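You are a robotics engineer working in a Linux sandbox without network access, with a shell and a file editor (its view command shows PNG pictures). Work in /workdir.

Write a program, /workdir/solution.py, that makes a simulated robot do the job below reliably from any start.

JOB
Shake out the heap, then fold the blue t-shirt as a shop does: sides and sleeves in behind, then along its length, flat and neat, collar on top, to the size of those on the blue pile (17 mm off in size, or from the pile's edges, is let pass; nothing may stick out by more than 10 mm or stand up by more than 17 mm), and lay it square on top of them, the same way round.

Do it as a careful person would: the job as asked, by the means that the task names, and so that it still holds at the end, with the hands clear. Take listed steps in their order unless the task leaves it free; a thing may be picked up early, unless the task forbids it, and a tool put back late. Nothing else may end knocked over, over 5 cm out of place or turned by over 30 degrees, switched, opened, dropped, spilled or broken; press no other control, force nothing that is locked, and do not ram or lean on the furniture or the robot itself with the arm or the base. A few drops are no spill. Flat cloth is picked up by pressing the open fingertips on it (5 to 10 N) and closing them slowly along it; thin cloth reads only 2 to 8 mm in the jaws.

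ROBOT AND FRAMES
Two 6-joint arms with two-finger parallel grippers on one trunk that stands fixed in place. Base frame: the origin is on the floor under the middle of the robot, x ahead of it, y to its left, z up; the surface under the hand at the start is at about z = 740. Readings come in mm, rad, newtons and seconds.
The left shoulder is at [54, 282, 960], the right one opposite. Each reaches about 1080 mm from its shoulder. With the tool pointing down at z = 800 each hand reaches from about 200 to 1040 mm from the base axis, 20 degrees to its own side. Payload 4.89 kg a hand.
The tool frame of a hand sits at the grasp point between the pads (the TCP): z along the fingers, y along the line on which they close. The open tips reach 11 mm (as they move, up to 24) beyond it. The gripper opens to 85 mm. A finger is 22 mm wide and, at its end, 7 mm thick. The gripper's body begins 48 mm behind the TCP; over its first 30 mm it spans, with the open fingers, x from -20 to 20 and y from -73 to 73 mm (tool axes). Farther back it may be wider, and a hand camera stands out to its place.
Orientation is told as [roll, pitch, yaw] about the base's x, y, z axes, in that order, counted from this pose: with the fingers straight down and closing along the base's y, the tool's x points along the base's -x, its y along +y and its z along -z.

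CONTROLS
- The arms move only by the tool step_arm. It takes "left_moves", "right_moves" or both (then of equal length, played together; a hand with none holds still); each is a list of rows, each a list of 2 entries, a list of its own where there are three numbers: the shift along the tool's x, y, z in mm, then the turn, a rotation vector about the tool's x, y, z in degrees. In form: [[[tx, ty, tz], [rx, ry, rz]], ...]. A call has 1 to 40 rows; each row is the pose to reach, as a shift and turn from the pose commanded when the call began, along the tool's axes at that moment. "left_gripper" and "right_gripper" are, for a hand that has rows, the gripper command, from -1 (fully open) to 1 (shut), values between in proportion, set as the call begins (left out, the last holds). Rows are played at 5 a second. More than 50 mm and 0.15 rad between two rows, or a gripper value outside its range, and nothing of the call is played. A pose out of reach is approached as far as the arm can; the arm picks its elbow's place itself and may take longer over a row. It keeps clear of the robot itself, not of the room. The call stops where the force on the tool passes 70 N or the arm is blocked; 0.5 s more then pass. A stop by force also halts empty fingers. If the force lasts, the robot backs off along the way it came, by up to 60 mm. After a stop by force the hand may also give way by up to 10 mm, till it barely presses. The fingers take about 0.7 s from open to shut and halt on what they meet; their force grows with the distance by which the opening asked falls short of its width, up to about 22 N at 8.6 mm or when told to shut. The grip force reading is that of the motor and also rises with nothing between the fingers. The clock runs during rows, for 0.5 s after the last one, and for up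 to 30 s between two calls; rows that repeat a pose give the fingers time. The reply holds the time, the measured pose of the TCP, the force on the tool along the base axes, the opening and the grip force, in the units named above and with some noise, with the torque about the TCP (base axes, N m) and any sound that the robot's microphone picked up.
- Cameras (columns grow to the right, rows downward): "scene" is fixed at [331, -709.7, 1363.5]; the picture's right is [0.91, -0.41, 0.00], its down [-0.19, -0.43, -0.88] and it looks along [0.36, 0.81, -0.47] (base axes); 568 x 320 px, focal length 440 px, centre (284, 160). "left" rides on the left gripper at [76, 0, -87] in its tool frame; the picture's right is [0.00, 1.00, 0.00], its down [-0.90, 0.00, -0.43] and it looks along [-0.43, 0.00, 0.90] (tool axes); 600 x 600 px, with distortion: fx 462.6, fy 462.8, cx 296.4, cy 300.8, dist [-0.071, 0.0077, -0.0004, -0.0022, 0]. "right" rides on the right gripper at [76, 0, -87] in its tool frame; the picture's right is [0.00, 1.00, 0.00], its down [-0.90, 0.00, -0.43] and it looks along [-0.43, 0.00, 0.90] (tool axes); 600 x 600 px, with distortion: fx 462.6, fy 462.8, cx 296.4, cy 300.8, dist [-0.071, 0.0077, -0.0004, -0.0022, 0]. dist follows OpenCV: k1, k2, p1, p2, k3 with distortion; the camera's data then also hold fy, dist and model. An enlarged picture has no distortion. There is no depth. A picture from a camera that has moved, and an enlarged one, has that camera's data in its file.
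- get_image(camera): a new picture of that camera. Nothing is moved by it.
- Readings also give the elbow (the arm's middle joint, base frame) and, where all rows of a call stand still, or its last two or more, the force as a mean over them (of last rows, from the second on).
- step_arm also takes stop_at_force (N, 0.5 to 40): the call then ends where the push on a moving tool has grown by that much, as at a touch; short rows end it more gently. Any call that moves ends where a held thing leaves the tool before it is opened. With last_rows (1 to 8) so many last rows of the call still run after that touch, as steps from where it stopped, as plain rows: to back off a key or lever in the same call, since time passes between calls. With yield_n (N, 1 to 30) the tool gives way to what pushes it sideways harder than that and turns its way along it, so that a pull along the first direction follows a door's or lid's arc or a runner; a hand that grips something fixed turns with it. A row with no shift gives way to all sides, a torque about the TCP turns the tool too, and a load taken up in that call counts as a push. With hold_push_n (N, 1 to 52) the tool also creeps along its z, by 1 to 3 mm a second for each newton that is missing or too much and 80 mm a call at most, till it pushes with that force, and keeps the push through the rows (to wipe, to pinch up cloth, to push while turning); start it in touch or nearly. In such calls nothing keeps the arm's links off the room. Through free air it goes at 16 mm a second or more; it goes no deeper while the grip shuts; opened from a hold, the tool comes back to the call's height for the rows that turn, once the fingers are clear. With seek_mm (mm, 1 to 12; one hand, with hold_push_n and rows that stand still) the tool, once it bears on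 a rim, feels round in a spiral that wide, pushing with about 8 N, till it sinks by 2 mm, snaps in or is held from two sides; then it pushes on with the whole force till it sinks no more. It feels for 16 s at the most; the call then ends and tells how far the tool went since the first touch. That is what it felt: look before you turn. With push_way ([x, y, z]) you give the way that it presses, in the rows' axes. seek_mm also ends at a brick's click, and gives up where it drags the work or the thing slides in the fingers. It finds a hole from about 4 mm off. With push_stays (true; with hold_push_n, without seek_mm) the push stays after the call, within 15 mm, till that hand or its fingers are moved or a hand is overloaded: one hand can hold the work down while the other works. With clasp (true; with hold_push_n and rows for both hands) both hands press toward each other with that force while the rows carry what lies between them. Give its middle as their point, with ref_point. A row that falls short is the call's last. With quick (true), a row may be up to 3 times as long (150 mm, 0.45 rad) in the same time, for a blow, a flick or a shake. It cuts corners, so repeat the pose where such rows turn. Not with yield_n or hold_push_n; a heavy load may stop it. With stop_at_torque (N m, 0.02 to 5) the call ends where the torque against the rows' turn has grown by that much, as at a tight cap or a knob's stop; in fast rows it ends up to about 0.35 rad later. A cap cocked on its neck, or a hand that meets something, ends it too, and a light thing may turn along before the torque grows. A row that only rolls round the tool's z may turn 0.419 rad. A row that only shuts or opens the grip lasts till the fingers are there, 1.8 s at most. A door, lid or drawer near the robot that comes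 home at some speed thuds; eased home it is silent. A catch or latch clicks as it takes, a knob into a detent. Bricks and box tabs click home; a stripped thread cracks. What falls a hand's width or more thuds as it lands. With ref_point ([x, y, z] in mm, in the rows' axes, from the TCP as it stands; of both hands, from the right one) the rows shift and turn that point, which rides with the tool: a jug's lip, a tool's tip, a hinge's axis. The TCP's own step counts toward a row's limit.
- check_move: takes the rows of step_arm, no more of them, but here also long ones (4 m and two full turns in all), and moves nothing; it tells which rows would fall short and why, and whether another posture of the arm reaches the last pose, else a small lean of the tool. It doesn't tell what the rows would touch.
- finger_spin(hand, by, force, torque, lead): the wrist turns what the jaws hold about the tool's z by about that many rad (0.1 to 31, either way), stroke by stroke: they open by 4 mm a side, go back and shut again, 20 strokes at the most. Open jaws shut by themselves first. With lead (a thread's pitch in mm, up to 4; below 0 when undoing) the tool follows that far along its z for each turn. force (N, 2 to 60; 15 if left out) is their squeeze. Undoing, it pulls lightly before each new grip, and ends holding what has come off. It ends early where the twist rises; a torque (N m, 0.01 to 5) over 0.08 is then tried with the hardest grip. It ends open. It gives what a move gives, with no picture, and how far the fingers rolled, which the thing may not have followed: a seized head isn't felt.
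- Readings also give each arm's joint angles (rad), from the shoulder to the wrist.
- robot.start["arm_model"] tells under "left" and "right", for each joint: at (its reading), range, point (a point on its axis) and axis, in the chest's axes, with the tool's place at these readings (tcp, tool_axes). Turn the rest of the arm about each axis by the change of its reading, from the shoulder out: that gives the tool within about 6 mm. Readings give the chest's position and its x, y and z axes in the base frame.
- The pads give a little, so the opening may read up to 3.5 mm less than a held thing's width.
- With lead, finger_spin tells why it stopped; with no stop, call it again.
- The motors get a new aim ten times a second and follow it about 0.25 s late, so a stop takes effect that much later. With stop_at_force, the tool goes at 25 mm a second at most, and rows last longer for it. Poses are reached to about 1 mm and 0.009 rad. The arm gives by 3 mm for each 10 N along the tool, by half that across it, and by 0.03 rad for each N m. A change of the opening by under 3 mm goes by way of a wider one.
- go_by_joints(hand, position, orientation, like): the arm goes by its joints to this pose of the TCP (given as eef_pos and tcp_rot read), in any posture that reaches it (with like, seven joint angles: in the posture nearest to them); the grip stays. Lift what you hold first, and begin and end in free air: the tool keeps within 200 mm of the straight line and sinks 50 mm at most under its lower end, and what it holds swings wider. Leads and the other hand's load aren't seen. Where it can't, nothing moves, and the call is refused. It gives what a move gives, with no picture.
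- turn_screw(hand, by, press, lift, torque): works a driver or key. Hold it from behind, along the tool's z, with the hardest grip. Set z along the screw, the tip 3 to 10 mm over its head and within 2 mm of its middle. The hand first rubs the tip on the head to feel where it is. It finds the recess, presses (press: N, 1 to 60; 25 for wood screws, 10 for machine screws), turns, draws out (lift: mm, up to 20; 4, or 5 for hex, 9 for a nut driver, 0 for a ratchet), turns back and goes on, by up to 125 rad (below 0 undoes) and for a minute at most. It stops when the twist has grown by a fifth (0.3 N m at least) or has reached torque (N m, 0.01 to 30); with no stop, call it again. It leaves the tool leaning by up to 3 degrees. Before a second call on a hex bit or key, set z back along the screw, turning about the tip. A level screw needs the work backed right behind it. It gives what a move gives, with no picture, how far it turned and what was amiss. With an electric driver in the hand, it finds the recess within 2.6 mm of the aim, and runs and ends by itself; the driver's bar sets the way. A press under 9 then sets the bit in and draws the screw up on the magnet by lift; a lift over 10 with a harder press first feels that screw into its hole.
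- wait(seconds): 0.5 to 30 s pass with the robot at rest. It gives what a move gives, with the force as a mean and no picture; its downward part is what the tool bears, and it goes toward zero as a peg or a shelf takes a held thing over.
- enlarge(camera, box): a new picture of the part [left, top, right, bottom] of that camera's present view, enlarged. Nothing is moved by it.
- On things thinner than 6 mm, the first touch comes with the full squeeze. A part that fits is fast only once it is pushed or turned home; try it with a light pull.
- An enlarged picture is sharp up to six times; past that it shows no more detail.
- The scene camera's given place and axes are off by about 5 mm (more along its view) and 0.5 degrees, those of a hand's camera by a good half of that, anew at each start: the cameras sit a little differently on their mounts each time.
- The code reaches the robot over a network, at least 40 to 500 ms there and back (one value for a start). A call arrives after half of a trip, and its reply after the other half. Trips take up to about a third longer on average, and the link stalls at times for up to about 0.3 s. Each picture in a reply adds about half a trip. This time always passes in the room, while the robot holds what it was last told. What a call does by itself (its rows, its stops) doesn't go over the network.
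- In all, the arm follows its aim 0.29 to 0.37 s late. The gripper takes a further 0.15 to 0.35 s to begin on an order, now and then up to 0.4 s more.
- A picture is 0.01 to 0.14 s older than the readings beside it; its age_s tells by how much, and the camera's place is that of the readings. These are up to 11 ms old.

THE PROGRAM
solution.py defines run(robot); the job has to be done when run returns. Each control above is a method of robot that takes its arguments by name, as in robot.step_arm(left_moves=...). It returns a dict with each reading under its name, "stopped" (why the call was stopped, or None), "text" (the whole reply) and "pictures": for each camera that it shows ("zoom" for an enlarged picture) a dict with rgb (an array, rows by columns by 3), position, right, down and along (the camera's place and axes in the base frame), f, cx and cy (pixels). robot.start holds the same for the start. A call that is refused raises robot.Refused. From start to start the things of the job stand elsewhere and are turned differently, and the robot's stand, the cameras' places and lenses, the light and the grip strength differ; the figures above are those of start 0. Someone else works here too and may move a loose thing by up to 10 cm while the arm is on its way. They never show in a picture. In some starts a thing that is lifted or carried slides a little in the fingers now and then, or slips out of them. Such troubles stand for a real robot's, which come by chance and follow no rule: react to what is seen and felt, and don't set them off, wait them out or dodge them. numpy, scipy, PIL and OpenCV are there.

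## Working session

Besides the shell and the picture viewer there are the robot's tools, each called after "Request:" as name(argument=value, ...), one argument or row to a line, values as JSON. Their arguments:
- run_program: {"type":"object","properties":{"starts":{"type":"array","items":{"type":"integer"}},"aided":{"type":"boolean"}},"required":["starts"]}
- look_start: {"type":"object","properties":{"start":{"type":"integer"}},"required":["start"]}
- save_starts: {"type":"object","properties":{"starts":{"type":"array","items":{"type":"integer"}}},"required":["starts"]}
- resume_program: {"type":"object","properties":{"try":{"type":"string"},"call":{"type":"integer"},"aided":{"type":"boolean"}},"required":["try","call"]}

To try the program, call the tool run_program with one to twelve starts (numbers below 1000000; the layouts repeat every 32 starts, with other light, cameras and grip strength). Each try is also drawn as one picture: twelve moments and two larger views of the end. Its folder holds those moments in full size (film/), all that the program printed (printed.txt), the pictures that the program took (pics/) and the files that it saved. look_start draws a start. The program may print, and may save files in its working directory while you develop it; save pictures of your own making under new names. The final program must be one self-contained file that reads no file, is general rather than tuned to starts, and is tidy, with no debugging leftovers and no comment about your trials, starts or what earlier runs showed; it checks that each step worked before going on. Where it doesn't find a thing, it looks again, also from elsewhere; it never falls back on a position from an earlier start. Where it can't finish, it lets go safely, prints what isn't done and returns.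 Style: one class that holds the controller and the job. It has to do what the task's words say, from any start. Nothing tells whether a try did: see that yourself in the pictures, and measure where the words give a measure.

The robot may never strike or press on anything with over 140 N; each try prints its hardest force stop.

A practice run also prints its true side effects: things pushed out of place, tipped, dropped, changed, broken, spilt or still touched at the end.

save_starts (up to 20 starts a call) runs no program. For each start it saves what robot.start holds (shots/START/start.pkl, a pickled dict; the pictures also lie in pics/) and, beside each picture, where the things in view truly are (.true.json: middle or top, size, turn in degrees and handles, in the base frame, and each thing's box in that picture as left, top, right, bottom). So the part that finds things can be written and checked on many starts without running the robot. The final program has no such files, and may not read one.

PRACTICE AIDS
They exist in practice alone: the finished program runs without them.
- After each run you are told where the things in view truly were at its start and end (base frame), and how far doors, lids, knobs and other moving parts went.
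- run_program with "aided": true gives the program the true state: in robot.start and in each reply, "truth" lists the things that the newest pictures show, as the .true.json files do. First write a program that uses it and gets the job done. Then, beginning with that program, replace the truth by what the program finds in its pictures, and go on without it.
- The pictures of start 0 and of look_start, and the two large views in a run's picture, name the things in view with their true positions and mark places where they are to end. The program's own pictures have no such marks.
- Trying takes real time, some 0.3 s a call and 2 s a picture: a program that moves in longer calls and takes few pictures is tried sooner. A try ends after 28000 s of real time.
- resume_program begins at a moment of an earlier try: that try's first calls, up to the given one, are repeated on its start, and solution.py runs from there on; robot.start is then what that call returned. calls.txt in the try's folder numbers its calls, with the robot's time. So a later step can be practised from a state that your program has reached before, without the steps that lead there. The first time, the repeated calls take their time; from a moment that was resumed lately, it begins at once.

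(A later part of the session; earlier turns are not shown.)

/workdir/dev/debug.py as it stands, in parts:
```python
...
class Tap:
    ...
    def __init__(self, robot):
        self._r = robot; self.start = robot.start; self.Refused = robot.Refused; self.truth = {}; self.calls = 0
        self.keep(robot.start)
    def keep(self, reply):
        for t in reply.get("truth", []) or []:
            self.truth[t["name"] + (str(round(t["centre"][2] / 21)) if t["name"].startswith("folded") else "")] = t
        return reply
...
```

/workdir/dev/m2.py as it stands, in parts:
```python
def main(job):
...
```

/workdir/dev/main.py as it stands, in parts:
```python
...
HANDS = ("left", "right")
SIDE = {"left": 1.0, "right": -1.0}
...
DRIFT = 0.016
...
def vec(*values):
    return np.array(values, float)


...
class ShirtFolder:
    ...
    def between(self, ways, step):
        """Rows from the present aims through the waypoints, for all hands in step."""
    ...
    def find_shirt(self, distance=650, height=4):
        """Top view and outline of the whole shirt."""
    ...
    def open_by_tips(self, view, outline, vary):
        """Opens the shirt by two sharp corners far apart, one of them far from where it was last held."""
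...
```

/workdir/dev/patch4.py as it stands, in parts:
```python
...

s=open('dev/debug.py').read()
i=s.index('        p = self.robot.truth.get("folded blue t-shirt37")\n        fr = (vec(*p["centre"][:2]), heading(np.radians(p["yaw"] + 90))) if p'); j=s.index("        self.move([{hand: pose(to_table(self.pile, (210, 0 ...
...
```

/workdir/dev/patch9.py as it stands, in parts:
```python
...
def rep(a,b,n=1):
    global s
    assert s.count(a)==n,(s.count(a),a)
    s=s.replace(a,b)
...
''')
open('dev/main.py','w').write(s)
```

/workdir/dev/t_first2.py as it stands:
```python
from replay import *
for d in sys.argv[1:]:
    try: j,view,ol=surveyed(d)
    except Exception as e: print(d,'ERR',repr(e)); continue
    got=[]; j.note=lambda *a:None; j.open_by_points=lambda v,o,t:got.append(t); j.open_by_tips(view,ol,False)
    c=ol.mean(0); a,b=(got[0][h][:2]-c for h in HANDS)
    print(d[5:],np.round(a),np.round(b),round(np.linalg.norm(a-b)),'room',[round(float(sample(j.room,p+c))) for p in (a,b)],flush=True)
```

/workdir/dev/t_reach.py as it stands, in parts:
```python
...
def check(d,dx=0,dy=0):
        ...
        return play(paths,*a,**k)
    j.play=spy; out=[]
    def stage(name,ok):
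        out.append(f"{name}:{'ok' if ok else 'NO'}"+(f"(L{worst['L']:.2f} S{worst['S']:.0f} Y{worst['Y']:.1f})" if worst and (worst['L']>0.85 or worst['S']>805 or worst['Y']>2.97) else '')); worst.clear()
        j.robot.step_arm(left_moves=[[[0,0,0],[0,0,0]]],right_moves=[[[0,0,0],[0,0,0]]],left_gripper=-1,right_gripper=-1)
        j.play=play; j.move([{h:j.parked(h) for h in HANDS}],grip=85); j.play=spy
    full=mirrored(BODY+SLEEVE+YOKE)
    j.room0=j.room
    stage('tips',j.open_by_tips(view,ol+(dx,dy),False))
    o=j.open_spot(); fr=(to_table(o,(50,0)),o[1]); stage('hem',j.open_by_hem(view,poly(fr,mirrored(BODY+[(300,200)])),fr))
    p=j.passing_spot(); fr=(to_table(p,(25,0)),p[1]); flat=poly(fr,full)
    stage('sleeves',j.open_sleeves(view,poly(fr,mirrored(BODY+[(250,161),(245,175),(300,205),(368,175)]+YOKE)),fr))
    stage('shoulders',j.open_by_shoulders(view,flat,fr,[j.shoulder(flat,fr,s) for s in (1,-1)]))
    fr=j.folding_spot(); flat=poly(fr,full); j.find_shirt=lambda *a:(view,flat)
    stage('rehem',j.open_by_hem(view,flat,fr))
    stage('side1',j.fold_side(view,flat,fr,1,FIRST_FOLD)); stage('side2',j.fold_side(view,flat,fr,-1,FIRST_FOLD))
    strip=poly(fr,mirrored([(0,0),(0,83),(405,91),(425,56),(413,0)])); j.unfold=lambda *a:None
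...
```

View /workdir/view/m.png

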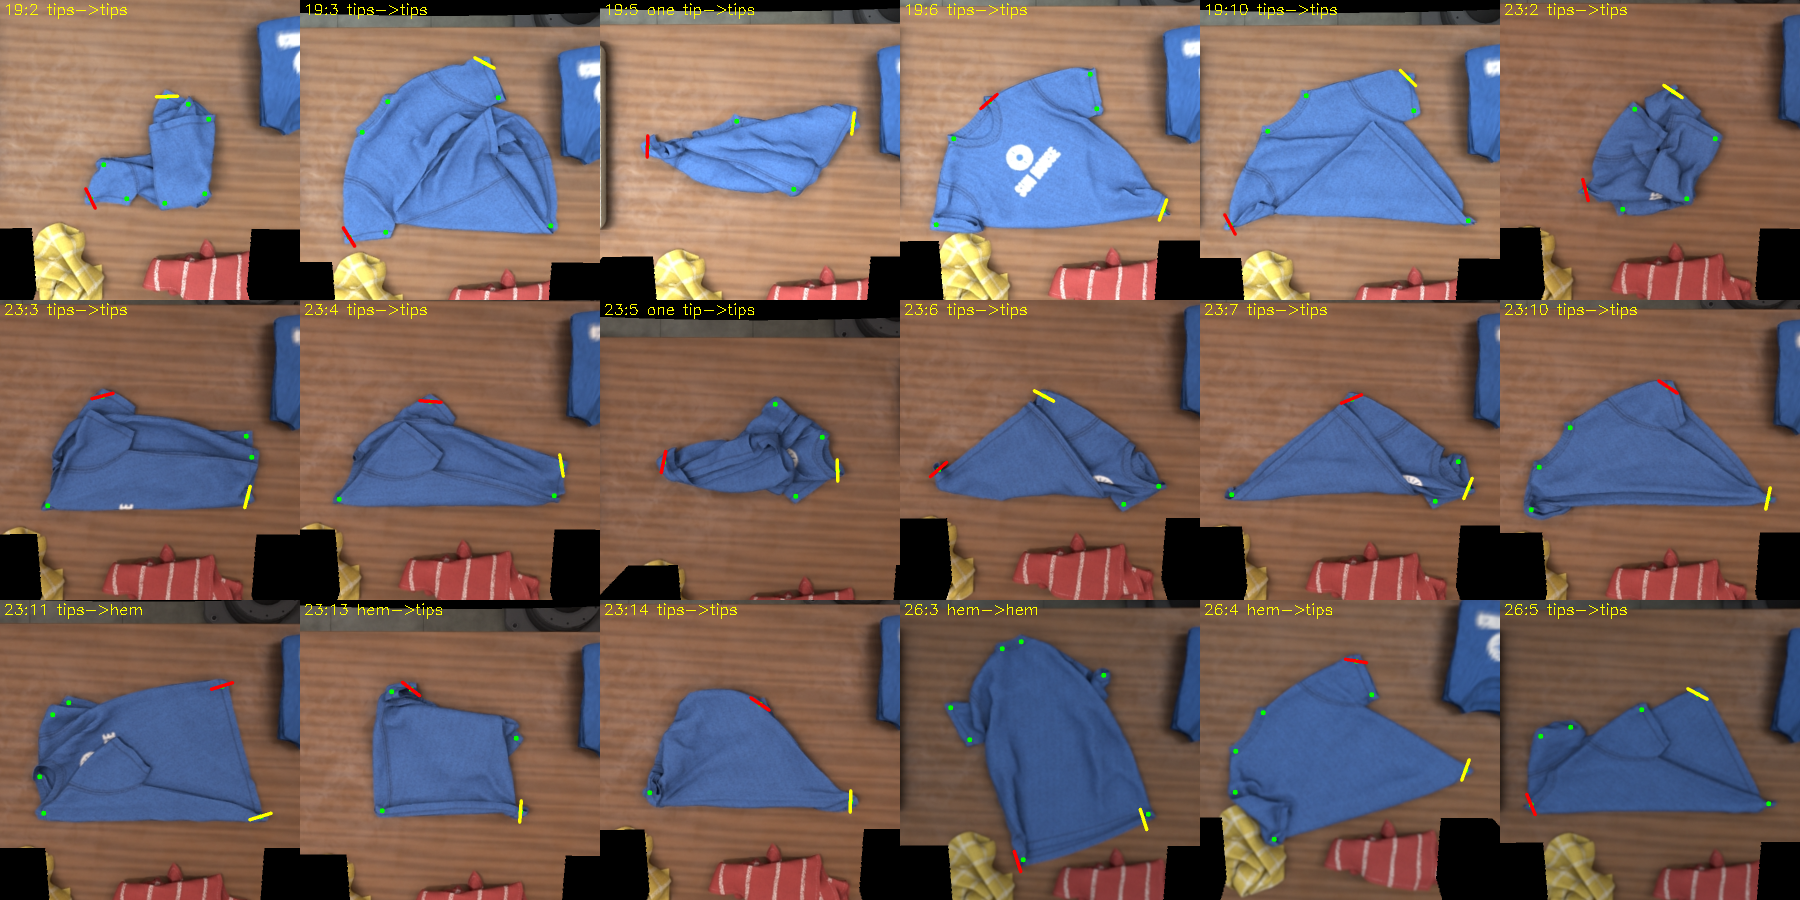

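```bash
cd /workdir && python3 - <<'EOF'
s=open('dev/patch9.py').read()
s=s.replace("open('dev/main.py','w').write(s)\n","")
s+='''
rep("""        self.let_go_at = np.zeros((1, 2))\\n""","")
rep("self.seen_at = self.laid_in = None\\n        self.leeway","self.seen_at = self.laid_in = self.let_go_at = None\\n        self.leeway")
rep("def open_by_tips(self, view, outline, vary):","def open_by_tips(self, view, outline):")
rep(""", vary=last != "none")""",")")
between("                fresh = cKDTree(self.let_go_at)","        for (_, a, b), slack","""                worth = min(gap[1], 300) + 500 * (a[2] + b[2]) - 100 * (min(a[2], b[2]) < 0.14)
                if self.let_go_at is not None:
                    worth += min(cKDTree(self.let_go_at).query([a[0], b[0]])[0].max(), 300) + self.random.uniform(0, 80)
                pairs.append((worth, a, b))
""")
rep("self.find_shirt(650 if len(steps) > 1 or self.laid_in else 450)","self.find_shirt(450 if self.let_go_at is None else 650)")
between("# It trails a little","# Measures across","")
rep("(u, DRIFT * (u - end))","(u, 0)")
rep("(share * flap[h] + onward, 2 * share)","(share * flap[h] + onward, share)")
rep("max(bulge - 10, proud - 16, (over + under).max() - 18)","max(bulge - 10, proud - 16, np.abs(over + under - 4).max() - 14)")
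rep("""robot.start["arm_model"][h]["point"][0]
                     if "arm_model" in robot.start else vec(60, 420 * SIDE[h], 960) for h in HANDS}""","""robot.start["arm_model"][h]["point"][0] for h in HANDS}""")
open('dev/main.py','w').write(s)
'''
open('dev/patch9.py','w').write(s)
d=open('dev/debug.py').read()
d=d.replace('''        self.keep(robot.start)
''','''        self.keep(robot.start)
        if "arm_model" not in self.start: self.start = dict(self.start, arm_model={h: {"point": [[60, 420 * SIDE[h], 0]]} for h in HANDS})
''')
open('dev/debug.py','w').write(d)
EOF
python3 dev/patch9.py && sed -i 's/j.open_by_tips(view,ol,False)/j.open_by_tips(view,ol)/; s/j.open_by_tips(view,ol+(dx,dy),False)/j.open_by_tips(view,ol+(dx,dy))/' dev/t_first2.py dev/t_reach.py && cat > dev/tidy.sh <<'EOF'
cd /workdir; grep -v '#DBG' dev/main.py | cat -s > /tmp/t.py
python3 - <<'PY'
import re
s=''.join(l for l in open('/workdir/dev/main.py') if '#DBG' not in l)
s=re.sub(r'\n\n\n(    )',r'\n\n\1',s)
open('/workdir/dev/tidy.py','w').write(s)
PY
python3 -m py_compile dev/tidy.py
EOF
bash dev/tidy.sh; python3 - <<'EOF'
import ast,re,collections
src=open('/workdir/dev/tidy.py').read(); t=ast.parse(src)
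words=collections.Counter(re.findall(r'\w+',src))
print('once-only defs',[n.name for n in ast.walk(t) if isinstance(n,ast.FunctionDef) and words[n.name]<2])
defs={n.name for n in ast.walk(t) if isinstance(n,ast.FunctionDef)}
st={n.attr for n in ast.walk(t) if isinstance(n,ast.Attribute) and isinstance(n.ctx,ast.Store)}
print('unknown attrs',{n.attr for n in ast.walk(t) if isinstance(n,ast.Attribute) and isinstance(n.value,ast.Name) and n.value.id=='self'}-defs-st)
print('unused consts',[w for w in words if w.isupper() and len(w)>3 and words[w]<2])
for f in ast.walk(t):
    if isinstance(f,ast.FunctionDef):
        S={n.id for n in ast.walk(f) if isinstance(n,ast.Name) and isinstance(n.ctx,ast.Store)}|{a.arg for a in f.args.args}; Ld={n.id for n in ast.walk(f) if isinstance(n,ast.Name) and isinstance(n.ctx,ast.Load)}
        if S-Ld-{'_','self'}: print(f.name,S-Ld-{'_'})
print(len(src.split('\n')),'lines; longest',max(map(len,src.split('\n'))))
EOF
awk 'length>130{print NR": "$0}' dev/tidy.py; grep -n "#" dev/tidy.py
```

```text
once-only defs ['__init__']
unknown attrs set()
unused consts ['MORPH_ELLIPSE', 'RETR_EXTERNAL', 'CHAIN_APPROX_NONE', 'INTER_LINEAR', 'INTER_NEAREST', 'MORPH_CLOSE']
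1218 lines; longest 141
280:         poses = {h: self.grasp_pose(h, p, closing, bearing(across) - (1 + SIDE[h]) * np.pi / 2, partner, slack, height, -SIDE[h] * lean)
479:         shirt = mirrored([(-24, 0), (-24, HALF_BODY), (225, HALF_BODY), (238, 195), (285, 245), (325, 255), (390, 130), (404, 56), (404, 0)])
724:             stages = [self.eased(self.offset(hands, inward * far * share, height * rise)) for share, rise in ((0.35, 0.35), (0.9, 0.85))]
732:         self.carry([{h: shifted(self.aim[h], SIDE[h] * across * max(1, most - self.span()) / 2) for h in HANDS}], stop_at_force=2.5)
748:         if not self.carry(stages + [self.abreast(end, way, half - 3, 10 if free or way[0] < 0 else 45)], step=[30, 40, 46, 46, 25]):
1006:         ways = {h: (self.aim[h][:2], end - self.aim[h][:2], landing, target[3]) for h, (target, (_, end, landing)) in plan.items()}
1009:                for share, rise, settle in ((0.1, 0.25, 0), (0.28, 0.42, 0), (0.5, 0.485, 0), (0.72, 0.4, 0.3), (0.9, 0.2, 0.8), (1, 0, 1))]
1114:         rise = [self.abreast(to_table(frame, (u, 0)), frame[1], half, z) for u, z in ((35, 80 + height), (110, 185 + height), (150, 295))]
1119:             done = self.carry(over((165, 285), (160, 235), (70, 205), (0, 150), (end + 45, 92), (end + 20, 70), (end, 60)), step=22, rest=1)
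1173:             outline = min(outlines(self.is_blue(view), 20000), key=lambda o: np.linalg.norm(o.mean(0) - self.pile[0]), default=None)
30:# A packet that hangs from its fold grows longer, and wider at the hem, so it is folded a little smaller.
32:# Measures across the shirt are given at two stations: the hem and the shoulders.
136:    # ---------------------------------------------------------------- arms
287:    # ---------------------------------------------------------------- eyes
451:    # ---------------------------------------------------------------- where to lay the shirt
492:    # ---------------------------------------------------------------- the shirt's shape
619:    # ---------------------------------------------------------------- handling cloth
776:    # ---------------------------------------------------------------- shaking out
970:    # ---------------------------------------------------------------- folding
1072:    # ---------------------------------------------------------------- stacking
1195:    # ---------------------------------------------------------------- the job
```

```bash
cd /workdir; ls dev | head -100; wc -l dev/tidy.py solution.py
```

```text
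__pycache__
base.py
build.sh
caps.py
core.py
debug.py
e1.py
e2.py
e3.py
e4.py
e5.py
e6.py
e7.py
e8.py
e9.py
ex.py
fin.py
grid.py
head.py
k1.py
k2.py
last.sh
m1.py
m2.py
main.py
main_v1.py
main_v2.py
main_v3.py
main_v4.py
main_v5.py
main_v6.py
main_v7.py
main_v8.py
main_v9.py
mock.py
mont.py
off.py
patch1.py
patch2.py
patch3.py
patch4.py
patch5.py
patch6.py
patch7.py
patch8.py
patch9.py
replay.py
res.py
strip.py
sum.sh
t_bare.py
t_drag.py
t_eight.py
t_first.py
t_first2.py
t_flap.py
t_flip.py
t_fold.py
t_free.py
t_height.py
t_hemzoom.py
t_laid.py
t_lean.py
t_len.py
t_neck.py
t_neck2.py
t_pair.py
t_pile.py
t_plan.py
t_reach.py
t_seven.py
t_sh.py
t_six.py
t_skew.py
t_sl.py
t_tips.py
t_top.py
t_two.py
tail.py
tidy.py
tidy.sh
trymock.py
x1.py
x2.py
  1217 dev/tidy.py
  1369 solution.py
  2586 total
```

```bash
cd /workdir; sed -n 1,420p dev/tidy.py
```

```text
"""Shake out a t-shirt, fold it as a shop does and lay it on the pile.

Lengths are in mm, angles in rad. A hand's pose is [x, y, z, yaw, lean x, lean y]: the place of
the fingertips, the turn about the vertical, and the way and angle by which the tips point off it.
A frame is (origin, axis) on the table; the shirt's runs from the middle of the hem to the neck.
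"""
from itertools import permutations, product

import cv2
import numpy as np
from scipy.spatial import cKDTree
from scipy.spatial.transform import Rotation

HANDS = ("left", "right")
SIDE = {"left": 1.0, "right": -1.0}
OTHER = {"left": "right", "right": "left"}
DOWN = np.diag([-1.0, 1.0, -1.0])
TIP = 24.0
TABLE = 740.0
MAP_ORIGIN, MAP_SHAPE = np.array([100.0, -1100.0]), (1000, 1900)

LENGTH, HALF_BODY = 425.0, 161.0
BODY = [(0, 0), (0, HALF_BODY), (235, HALF_BODY)]
SLEEVE = [(250, HALF_BODY), (238, 182), (316, 239), (368, 180), (381, HALF_BODY)]
YOKE = [(394, 130), (LENGTH, 56), (415, 28), (413, 0)]
CUFF = (305.0, 224.0)
PILE_LENGTH, PILE_WIDTH, PILE_HEIGHT = 222.0, 182.0, 41.0
LOGO_TO_MIDDLE, PRINT_TILT = (21.0, -2.0), 0.016

# A packet that hangs from its fold grows longer, and wider at the hem, so it is folded a little smaller.
PACKET_LENGTH = 217.0
# Measures across the shirt are given at two stations: the hem and the shoulders.
STATIONS = (0.0, 380.0)
FIRST_FOLD, FOLDS_APART, STRIP_WIDTH = np.array([86.0, 98.0]), np.array([166.0, 186.0]), np.array([165.0, 182.0])
LEEWAYS = (0, 1, 3, 6, 12)


def vec(*values):
    return np.array(values, float)


def unit(v):
    return np.asarray(v, float) / max(np.linalg.norm(v), 1e-9)


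def heading(angle):
    return vec(np.cos(angle), np.sin(angle))


def bearing(v):
    return float(np.arctan2(v[1], v[0]))


def wrap(angle):
    return (angle + np.pi) % (2 * np.pi) - np.pi


def normal(v):
    return vec(-v[1], v[0])


def to_table(frame, points):
    return frame[0] + np.asarray(points, float) @ np.array([frame[1], normal(frame[1])])


def to_frame(frame, points):
    return (points - frame[0]) @ np.array([frame[1], normal(frame[1])]).T


def mirrored(half):
    return np.vstack([np.array(half, float), np.array(half, float)[::-1] * (1, -1)])


def dotted(corners, gap=8.0):
    corners = np.array(corners, float)
    return np.vstack([np.linspace(a, b, int(np.linalg.norm(b - a) / gap) + 1, endpoint=False)
                      for a, b in zip(corners, corners[1:])] + [corners[-1:]])


def disc(radius):
    return cv2.getStructuringElement(cv2.MORPH_ELLIPSE, (2 * radius + 1, 2 * radius + 1))


def cells(points):
    return np.round(np.asarray(points) - MAP_ORIGIN).astype(np.int32)


def sample(grid, points):
    index = np.clip(cells(points), 0, np.array(MAP_SHAPE) - 1)
    return grid[index[..., 0], index[..., 1]]


def region(points):
    return cv2.fillPoly(np.zeros(MAP_SHAPE, np.uint8), [np.ascontiguousarray(cells(points)[:, ::-1])], 1) > 0


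def outlines(mask, least):
    mask = cv2.morphologyEx(mask.astype(np.uint8), cv2.MORPH_OPEN, disc(1))
    found = sorted(cv2.findContours(mask, cv2.RETR_EXTERNAL, cv2.CHAIN_APPROX_NONE)[0], key=cv2.contourArea)
    return [c[:, 0, ::-1] + MAP_ORIGIN for c in found[::-1] if cv2.contourArea(c) > least]


def pose(xy, height, yaw=0.0, lean=(0.0, 0.0)):
    return vec(xy[0], xy[1], TABLE + height, yaw, lean[0], lean[1])


def shifted(q, xy=(0.0, 0.0), height=0.0):
    return q + vec(xy[0], xy[1], height, 0, 0, 0)


def splay(span):
    """By how much two hands that far apart lean away from each other."""
    return float(np.interp(span, (140, 190), (0.15, 0)))


def axes(q):
    return cv2.Rodrigues(vec(q[5], -q[4], 0))[0] @ cv2.Rodrigues(vec(0, 0, q[3]))[0] @ DOWN


def tcp(q):
    return q[:3] - TIP * axes(q)[:, 2]


class ShirtFolder:
    def __init__(self, robot):
        self.robot = robot
        self.state = robot.start
        self.base = {h: vec(*robot.start["chest position"]) + robot.start["arm_model"][h]["point"][0] for h in HANDS}
        self.aim = {h: self.measured(h) for h in HANDS}
        self.random = np.random.default_rng(0)
        self.wood = self.pile = self.room = None
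        self.known, self.blocked = np.zeros(MAP_SHAPE, bool), np.zeros(MAP_SHAPE, bool)
        self.seen_at = self.laid_in = self.let_go_at = None
        self.leeway = 0.0

    # ---------------------------------------------------------------- arms

    def measured(self, hand):
        frame = Rotation.from_euler("xyz", self.state[hand + "_tcp_rot"]).as_matrix() @ DOWN
        z = frame[:, 2]
        lean = unit(z[:2]) * np.arccos(np.clip(-z[2], -1, 1))
        upright = Rotation.from_rotvec([-lean[1], lean[0], 0]).as_matrix() @ frame
        joints = self.state[hand + "_joint angles"]
        about = SIDE[hand] * (joints[6] - joints[0])
        yaw = about + wrap(bearing(-upright[:2, 0]) - about)
        return vec(*(vec(*self.state[hand + "_eef_pos"]) + TIP * z), yaw, *lean)

    def azimuth(self, hand, xy):
        """Direction of the arm's plane when its wrist is over that point."""
        d = vec(*xy[:2]) - self.base[hand][:2]
        return bearing(d) + SIDE[hand] * np.arcsin(min(1.0, 134 / np.linalg.norm(d)))

    def wrist(self, hand, q):
        """The two wrist joints in this pose, and the arm's outward and inward directions."""
        z = axes(q)[:, 2]
        outer = q[:3] - (242 + TIP) * z
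        out = heading(self.azimuth(hand, outer))
        x, y = normal(out)
        inner = outer - 100 * unit(vec(-z[2] * y, z[2] * x, z[0] * y - z[1] * x))
        return outer, inner, vec(*out, 0), -SIDE[hand] * vec(x, y, 0)

    def stretch(self, hand, q):
        """Distance from shoulder to wrist in this pose; the arm is straight at 817."""
        _, inner, out, _ = self.wrist(hand, q)
        return float(np.hypot((inner - self.base[hand]) @ out, inner[2] - self.base[hand][2]))

    def upper_arm(self, hand, q):
        """Points along the shoulder and the upper arm in this pose."""
        _, inner, out, inward = self.wrist(hand, q)
        base, far = self.base[hand], self.stretch(hand, q)
        rise = np.arctan2(inner[2] - base[2], (inner - base) @ out) + np.arccos(min(1.0, (far ** 2 + 26961) / (850 * far)))
        shoulder = base + 150 * inward
        return np.vstack([base, np.linspace(shoulder, shoulder + 425 * (np.cos(rise) * out + vec(0, 0, np.sin(rise))), 10)])

    def reachable(self, hand, q, other=None, way=None, spare=18.0):
        """The pose, leaned (along way, if given) till it is within reach and clear of the robot itself."""
        q, base = q.copy(), self.base[hand][:2]
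        arm = self.upper_arm(OTHER[hand], self.parked(OTHER[hand]) if other is None else other)
        for _ in range(60):
            outer, inner, _, inward = self.wrist(hand, q)
            body = np.vstack([np.linspace(q[:3], outer, 7)[2:], inner, inner - 127 * inward, q[:3] + axes(q) @ vec(55, 0, -114)])
            gaps = (body[:, None] - arm).reshape(-1, 3)
            gap = gaps[np.linalg.norm(gaps, axis=1).argmin()]
            cramped = np.linalg.norm(outer[:2] - base) < np.interp(q[2] - TABLE, (40, 120), (284, 250)) + spare
            push = unit(q[:2] - base) * (float(self.stretch(hand, q) > 803 - spare) - cramped)
            push = push - unit(gap[:2]) * (np.linalg.norm(gap) < 175 + spare / 2)
            if not push.any() or np.linalg.norm(q[4:]) > 1.15:
                break
            q[4:] += 0.02 * (unit(push) if way is None else way * np.sign(way @ push))
        return q

    def eased(self, poses, spare=18.0):
        alone = {h: self.reachable(h, q, spare=spare) for h, q in poses.items()}
        return {h: self.reachable(h, q, alone.get(OTHER[h], self.aim[OTHER[h]]), spare=spare) for h, q in alone.items()}

    def play(self, paths, grip=None, **options):
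        """Plays rows of poses; False where the arms did not get through."""
        for first in range(0, len(next(iter(paths.values()))), 40):
            call = dict(options)
            for hand, path in paths.items():
                origin, frame = tcp(self.aim[hand]), axes(self.aim[hand])
                call[hand + "_moves"] = [[(frame.T @ (tcp(q) - origin)).tolist(),
                                          Rotation.from_matrix(frame.T @ axes(q)).as_rotvec(degrees=True).tolist()]
                                         for q in path[first:first + 40]]
                if grip is not None:
                    call[hand + "_gripper"] = float(np.clip(1 - grip / 42.5, -1, 1))
            self.state = self.robot.step_arm(**call)
            goal = {h: path[first:first + 40][-1].copy() for h, path in paths.items()}
            pressing = "hold_push_n" in options
            short = not pressing and any(np.linalg.norm(goal[h][:3] - self.measured(h)[:3]) > 15 for h in paths)
            short = short or bool(self.state["stopped"])
            for hand in paths:
                self.aim[hand] = self.measured(hand) if short or pressing or "measured one" in self.state["text"] else goal[hand]
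            if short:
                return False
        return True

    def between(self, ways, step):
        """Rows from the present aims through the waypoints, for all hands in step."""
        paths = {h: [self.aim[h]] for h in ways}
        for i, pace in enumerate(np.broadcast_to(step, len(next(iter(ways.values()))))):
            legs = {h: (paths[h][-1], ways[h][i]) for h in ways}
            rows = max(max(np.linalg.norm(tcp(b) - tcp(a)) / pace, (abs(b[3] - a[3]) + np.linalg.norm(b[4:] - a[4:])) / 0.14)
                       for a, b in legs.values())
            for hand, (a, b) in legs.items():
                paths[hand] += list(np.linspace(a, b, max(1, int(np.ceil(rows - 1e-6))) + 1)[1:])
        return {h: path[1:] for h, path in paths.items()}

    def move(self, stages, step=46.0, grip=None, rest=0, **options):
        """stages: one {hand: pose} after the other. Where an arm falls short, it goes on with more lean."""
        hands = list(stages[0])
        paths = self.between({h: [stage[h] for stage in stages] for h in hands}, step)
        rows = [dict(zip(hands, row)) for row in zip(*paths.values())]
        for spare in (0, 40):
            eased = [self.eased(row, spare) for row in rows]
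            paths = self.between({h: [row[h] for row in eased] for h in hands}, 48.0)
            if self.play({h: path + path[-1:] * rest for h, path in paths.items()}, grip, **options):
                return True
            if self.state["stopped"]:
                break
            rows = rows[np.argmin([sum(np.linalg.norm(row[h][:3] - self.aim[h][:3]) for h in hands) for row in rows]):]
        return False

    def stay(self, hands, rows, grip=None, **options):
        return self.play({h: [self.aim[h]] * rows for h in hands}, grip, **options)

    def offset(self, hands, xy=(0.0, 0.0), height=0.0):
        return {h: shifted(self.aim[h], xy, height) for h in hands}

    def holding(self, hands=HANDS):
        return [h for h in hands if 0.8 < self.state[h + "_grip_width"] < 25]

    def parked(self, hand, aside=False):
        return pose((380, 820 * SIDE[hand]) if aside else (430, 500 * SIDE[hand]), 400)

    def grasp_pose(self, hand, xy, closing, prefer, partner=None, slack=0.0, height=0.0, lean=(0.0, 0.0)):
        """Fingertips on that point, closing about along that line, with fingers and camera clear of other things."""
        other = None if partner is None else self.reachable(OTHER[hand], pose(partner, 0))
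        options = []
        for off in np.linspace(-slack, slack, 1 + 2 * int(np.ceil(slack / 0.3))):
            line = heading(bearing(closing) + off)
            fingers = to_table((xy, line), mirrored([(-25, 11), (25, 11)]))
            off_pile = (np.abs(to_frame(self.pile, fingers)) - vec(PILE_LENGTH, PILE_WIDTH) / 2).max(1).min()
            room = min(sample(self.room, fingers).min(), off_pile - 25) if height < PILE_HEIGHT else np.inf
            for yaw in bearing(line) + np.pi * np.arange(-2.5, 3):
                if abs(yaw - self.azimuth(hand, xy)) > 2.75 or room < -3:
                    continue
                q = self.reachable(hand, pose(xy, height, yaw, lean), other, normal(line), 8.0)
                tilt = np.linalg.norm(q[4:])
                q[2] += 11 * np.sin(tilt)
                camera = q[:3] + axes(q) @ vec(100, 0, -99)
                if tilt < 0.85 and camera[2] - TABLE > (18 if sample(self.room, camera[:2]) > 20 else 52):
                    options.append((abs(yaw - prefer) + abs(off) + 2 * tilt + max(0, 12 - room) / 15, q))
        return min(options, key=lambda option: option[0])[1] if options else None

    def grasp_poses(self, points, closings, slack, height=0.0):
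        """For the left and the right hand, in that order, cameras outward; None if one of them has no pose."""
        across = unit(points[0] - points[1])
        lean = splay(np.linalg.norm(points[0] - points[1])) * across
        poses = {h: self.grasp_pose(h, p, closing, bearing(across) - (1 + SIDE[h]) * np.pi / 2, partner, slack, height, -SIDE[h] * lean)
                 for h, p, closing, partner in zip(HANDS, points, closings, points[::-1])}
        return None if any(q is None for q in poses.values()) else poses

    def nearest_hand(self, *points):
        return min(HANDS, key=lambda h: max(np.linalg.norm(p - self.base[h][:2]) for p in points))

    # ---------------------------------------------------------------- eyes

    @staticmethod
    def project(pic, points):
        d = points - np.float32(pic["position"])
        depth = np.maximum(d @ np.float32(pic["along"]), 1e-3)
        x, y = d @ np.float32(pic["right"]) / depth, d @ np.float32(pic["down"]) / depth
        k1, k2, p1, p2, _ = map(float, pic.get("dist", np.zeros(5)))
        r2 = np.minimum(x * x + y * y, 1.5)
        gain = 1 + k1 * r2 + k2 * r2 * r2
        u = x * gain + 2 * p1 * x * y + p2 * (r2 + 2 * x * x)
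        v = y * gain + p1 * (r2 + 2 * y * y) + 2 * p2 * x * y
        return np.float32(pic["cx"] + pic["f"] * u), np.float32(pic["cy"] + pic.get("fy", pic["f"]) * v)

    def top_view(self, pic, height, fingers_open=True):
        """The picture on the plane at that height, a millimetre a cell; black where it shows nothing."""
        x, y = np.indices(MAP_SHAPE, np.float32) + np.float32(MAP_ORIGIN)[:, None, None]
        u, v = self.project(pic, np.stack([x, y, np.full_like(x, TABLE + height)], -1))
        clear = np.ones(pic["rgb"].shape[:2], np.uint8)
        finger = np.array([(0, 460), (84, 366), (150, 366), (162, 440), (125, 600), (0, 600)])
        cv2.fillPoly(clear, [finger, finger * (-1, 1) + (596, 0)], 0)
        clear[350:] *= fingers_open
        clear[[0, -1]] = clear[:, [0, -1]] = 0
        return cv2.remap(np.maximum(pic["rgb"], 1), u, v, cv2.INTER_LINEAR) * cv2.remap(clear, u, v, cv2.INTER_NEAREST)[..., None]

    @staticmethod
    def is_blue(view, depth=1.15):
        r, g, b = np.moveaxis(view.astype(np.float32), -1, 0)
        return (b > depth * r + 3) & (b > 1.04 * g)

    @staticmethod
    def tint(view):
        r, g, b = np.moveaxis(np.log(cv2.blur(view, (3, 3)).astype(np.float32) + 4), -1, 0)
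        return np.stack([r - g, g - b], -1)

    def is_wood(self, view):
        redder, yellower = np.moveaxis(self.tint(view) - self.wood, -1, 0)
        return (np.abs(redder + yellower) < 0.42) & (np.abs(redder - yellower) < 0.17) & (view[..., 0] > 0)

    def is_print(self, view, inside):
        """The white of the print, within a stretch of blue cloth."""
        red = view[..., 0].astype(np.float32)
        inside = cv2.erode(inside.astype(np.uint8), disc(5)) > 0
        return inside & (red > 1.45 * np.median(red[inside]) + 35) if inside.any() else inside

    def view_pose(self, hand, xy, distance):
        """Camera over the point; from aslant where the arm does not reach so far."""
        ray, lean = vec(-0.23, 0, 0.973), vec(-0.23, 0)
        for _ in range(60):
            q = pose(xy, 0, 0, lean)
            q[:3] -= axes(q) @ (distance * ray + vec(76, 0, -87 - TIP))
            if self.stretch(hand, q) < 785:
                break
            lean = lean + 0.02 * unit(vec(*xy) - self.base[hand][:2])
        return q

    def picture(self, hand):
        return self.robot.get_image(camera=hand)["pictures"][hand]

    def look(self, xy, distance, hand=None):
        hand = hand or self.nearest_hand(vec(*xy) - (0, 150))
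        goal = {h: self.view_pose(h, xy, distance) if h == hand else self.parked(h) for h in HANDS}
        if not self.move([goal], grip=85, rest=1):
            self.move([self.offset(HANDS, height=40), {h: self.parked(h) for h in HANDS}, goal], grip=85, rest=1)
        return self.picture(hand)

    def pile_in(self, view):
        """Frames (middle, toward the collar) of the folded, printed shirts in a top view."""
        found = []
        for outline in outlines(self.is_blue(view), 20000):
            white = cv2.morphologyEx(self.is_print(view, region(outline)).astype(np.uint8), cv2.MORPH_CLOSE, disc(1))
            points = np.argwhere(white) + MAP_ORIGIN
            if len(points) < 3000:
                continue
            cover = cv2.filter2D(white.astype(np.float32), -1, disc(27).astype(np.float32))
            logo = vec(*np.unravel_index(cover.argmax(), MAP_SHAPE)) + MAP_ORIGIN
            for _ in range(3):
                logo = points[np.linalg.norm(points - logo, axis=1) < 30].mean(0)
            reach = np.linalg.norm(points - logo, axis=1)
            words = points[(reach > 31) & (reach < 95)]
            if len(words) < 1500:
                continue
            across = np.linalg.eigh(np.cov(words.T))[1][:, 0]
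            axis = heading(bearing(across * np.sign(across @ (logo - words.mean(0)))) - PRINT_TILT)
            frame = (to_table((logo, axis), LOGO_TO_MIDDLE), axis)
            rim = dotted(mirrored([(-135, 0), (-135, 115), (135, 115), (135, 0)]))
            if sample(self.is_blue(view), to_table(frame, rim)).mean() < 0.45:
                found.append(frame)
        return found

    def pile_cover(self, pic, height, margin):
        """What the pile hides of the plane at that height."""
        corners = to_table(self.pile, mirrored([(-112 - margin, 93 + margin), (122 + margin, 93 + margin)]))
        eye = vec(*pic["position"])
        cast = eye[:2] + (corners - eye[:2]) * (eye[2] - TABLE - height) / (eye[2] - TABLE - PILE_HEIGHT)
        return region(cv2.convexHull(np.float32(np.vstack([corners, cast])))[:, 0])

    def chart(self, pic, view, height):
        """Enters what the view shows in the map of the free table; gives the outlines of loose blue cloth."""
        cloth = outlines(self.is_blue(view) & ~self.pile_cover(pic, height, 6), 100)
        light = cv2.GaussianBlur(np.log(view.astype(np.float32) + 8), (0, 0), 2)
        edges = np.hypot(cv2.Sobel(light, -1, 1, 0), cv2.Sobel(light, -1, 0, 1)).max(-1) > 0.22
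        parts = cv2.connectedComponents(np.uint8(edges | ~self.is_wood(view)))[1]
        seen = cv2.erode(np.uint8(view[..., 0] > 0), disc(8)) > 0
        self.known |= seen
        for outline in cloth:
            seen &= cv2.dilate(np.uint8(region(outline)), disc(22)) == 0
        self.blocked[seen] = ((parts > 0) & (np.bincount(parts.ravel())[parts] > 500))[seen]
        free = self.known & ~self.blocked & ~region(to_table(self.pile, mirrored([(-112, 95), (122, 95)])))
        parts = cv2.connectedComponents(cv2.morphologyEx(np.uint8(free), cv2.MORPH_OPEN, disc(12)))[1]
        free = np.uint8(parts == np.bincount(parts[parts > 0], minlength=2).argmax())
        self.room = cv2.distanceTransform(free, cv2.DIST_L2, 5) - cv2.distanceTransform(1 - free, cv2.DIST_L2, 5)
        return [outline for outline in cloth if cv2.contourArea(np.float32(outline)) > 4000]

    def on_table(self, cloth):
        return next((outline for outline in cloth if sample(self.room, outline).max() > -60), None)

    def survey(self, spots):
        """Finds the pile, the shirt and the free part of the table."""
        self.move([{h: self.view_pose(h, xy, 720) for h, xy in zip(HANDS, spots)}], grip=85, rest=1)
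        pics = [self.picture(h) for h in HANDS]
        piles = [(np.linalg.norm(frame[0] - pic["position"][:2]), frame)
                 for pic in pics for frame in self.pile_in(self.top_view(pic, PILE_HEIGHT - 3))]
        if not piles:
            return False
        self.pile = min(piles, key=lambda pile: pile[0])[1]
        views = [self.top_view(pic, 4) for pic in pics]
        around = to_table(self.pile, dotted(mirrored([(-140, 0), (-140, 135), (160, 135), (160, 0)]), 3))
        self.wood = np.median(np.vstack([sample(self.tint(view), around)[sample(view[..., 0], around) > 0] for view in views]), 0)
        self.blocked[:] = self.known[:] = False
        cloth = [outline for pic, view in zip(pics, views) for outline in self.chart(pic, view, 4)]
        shirt = self.on_table(sorted(cloth, key=len, reverse=True))
        self.seen_at = None if shirt is None else shirt.mean(0)
        return True
```

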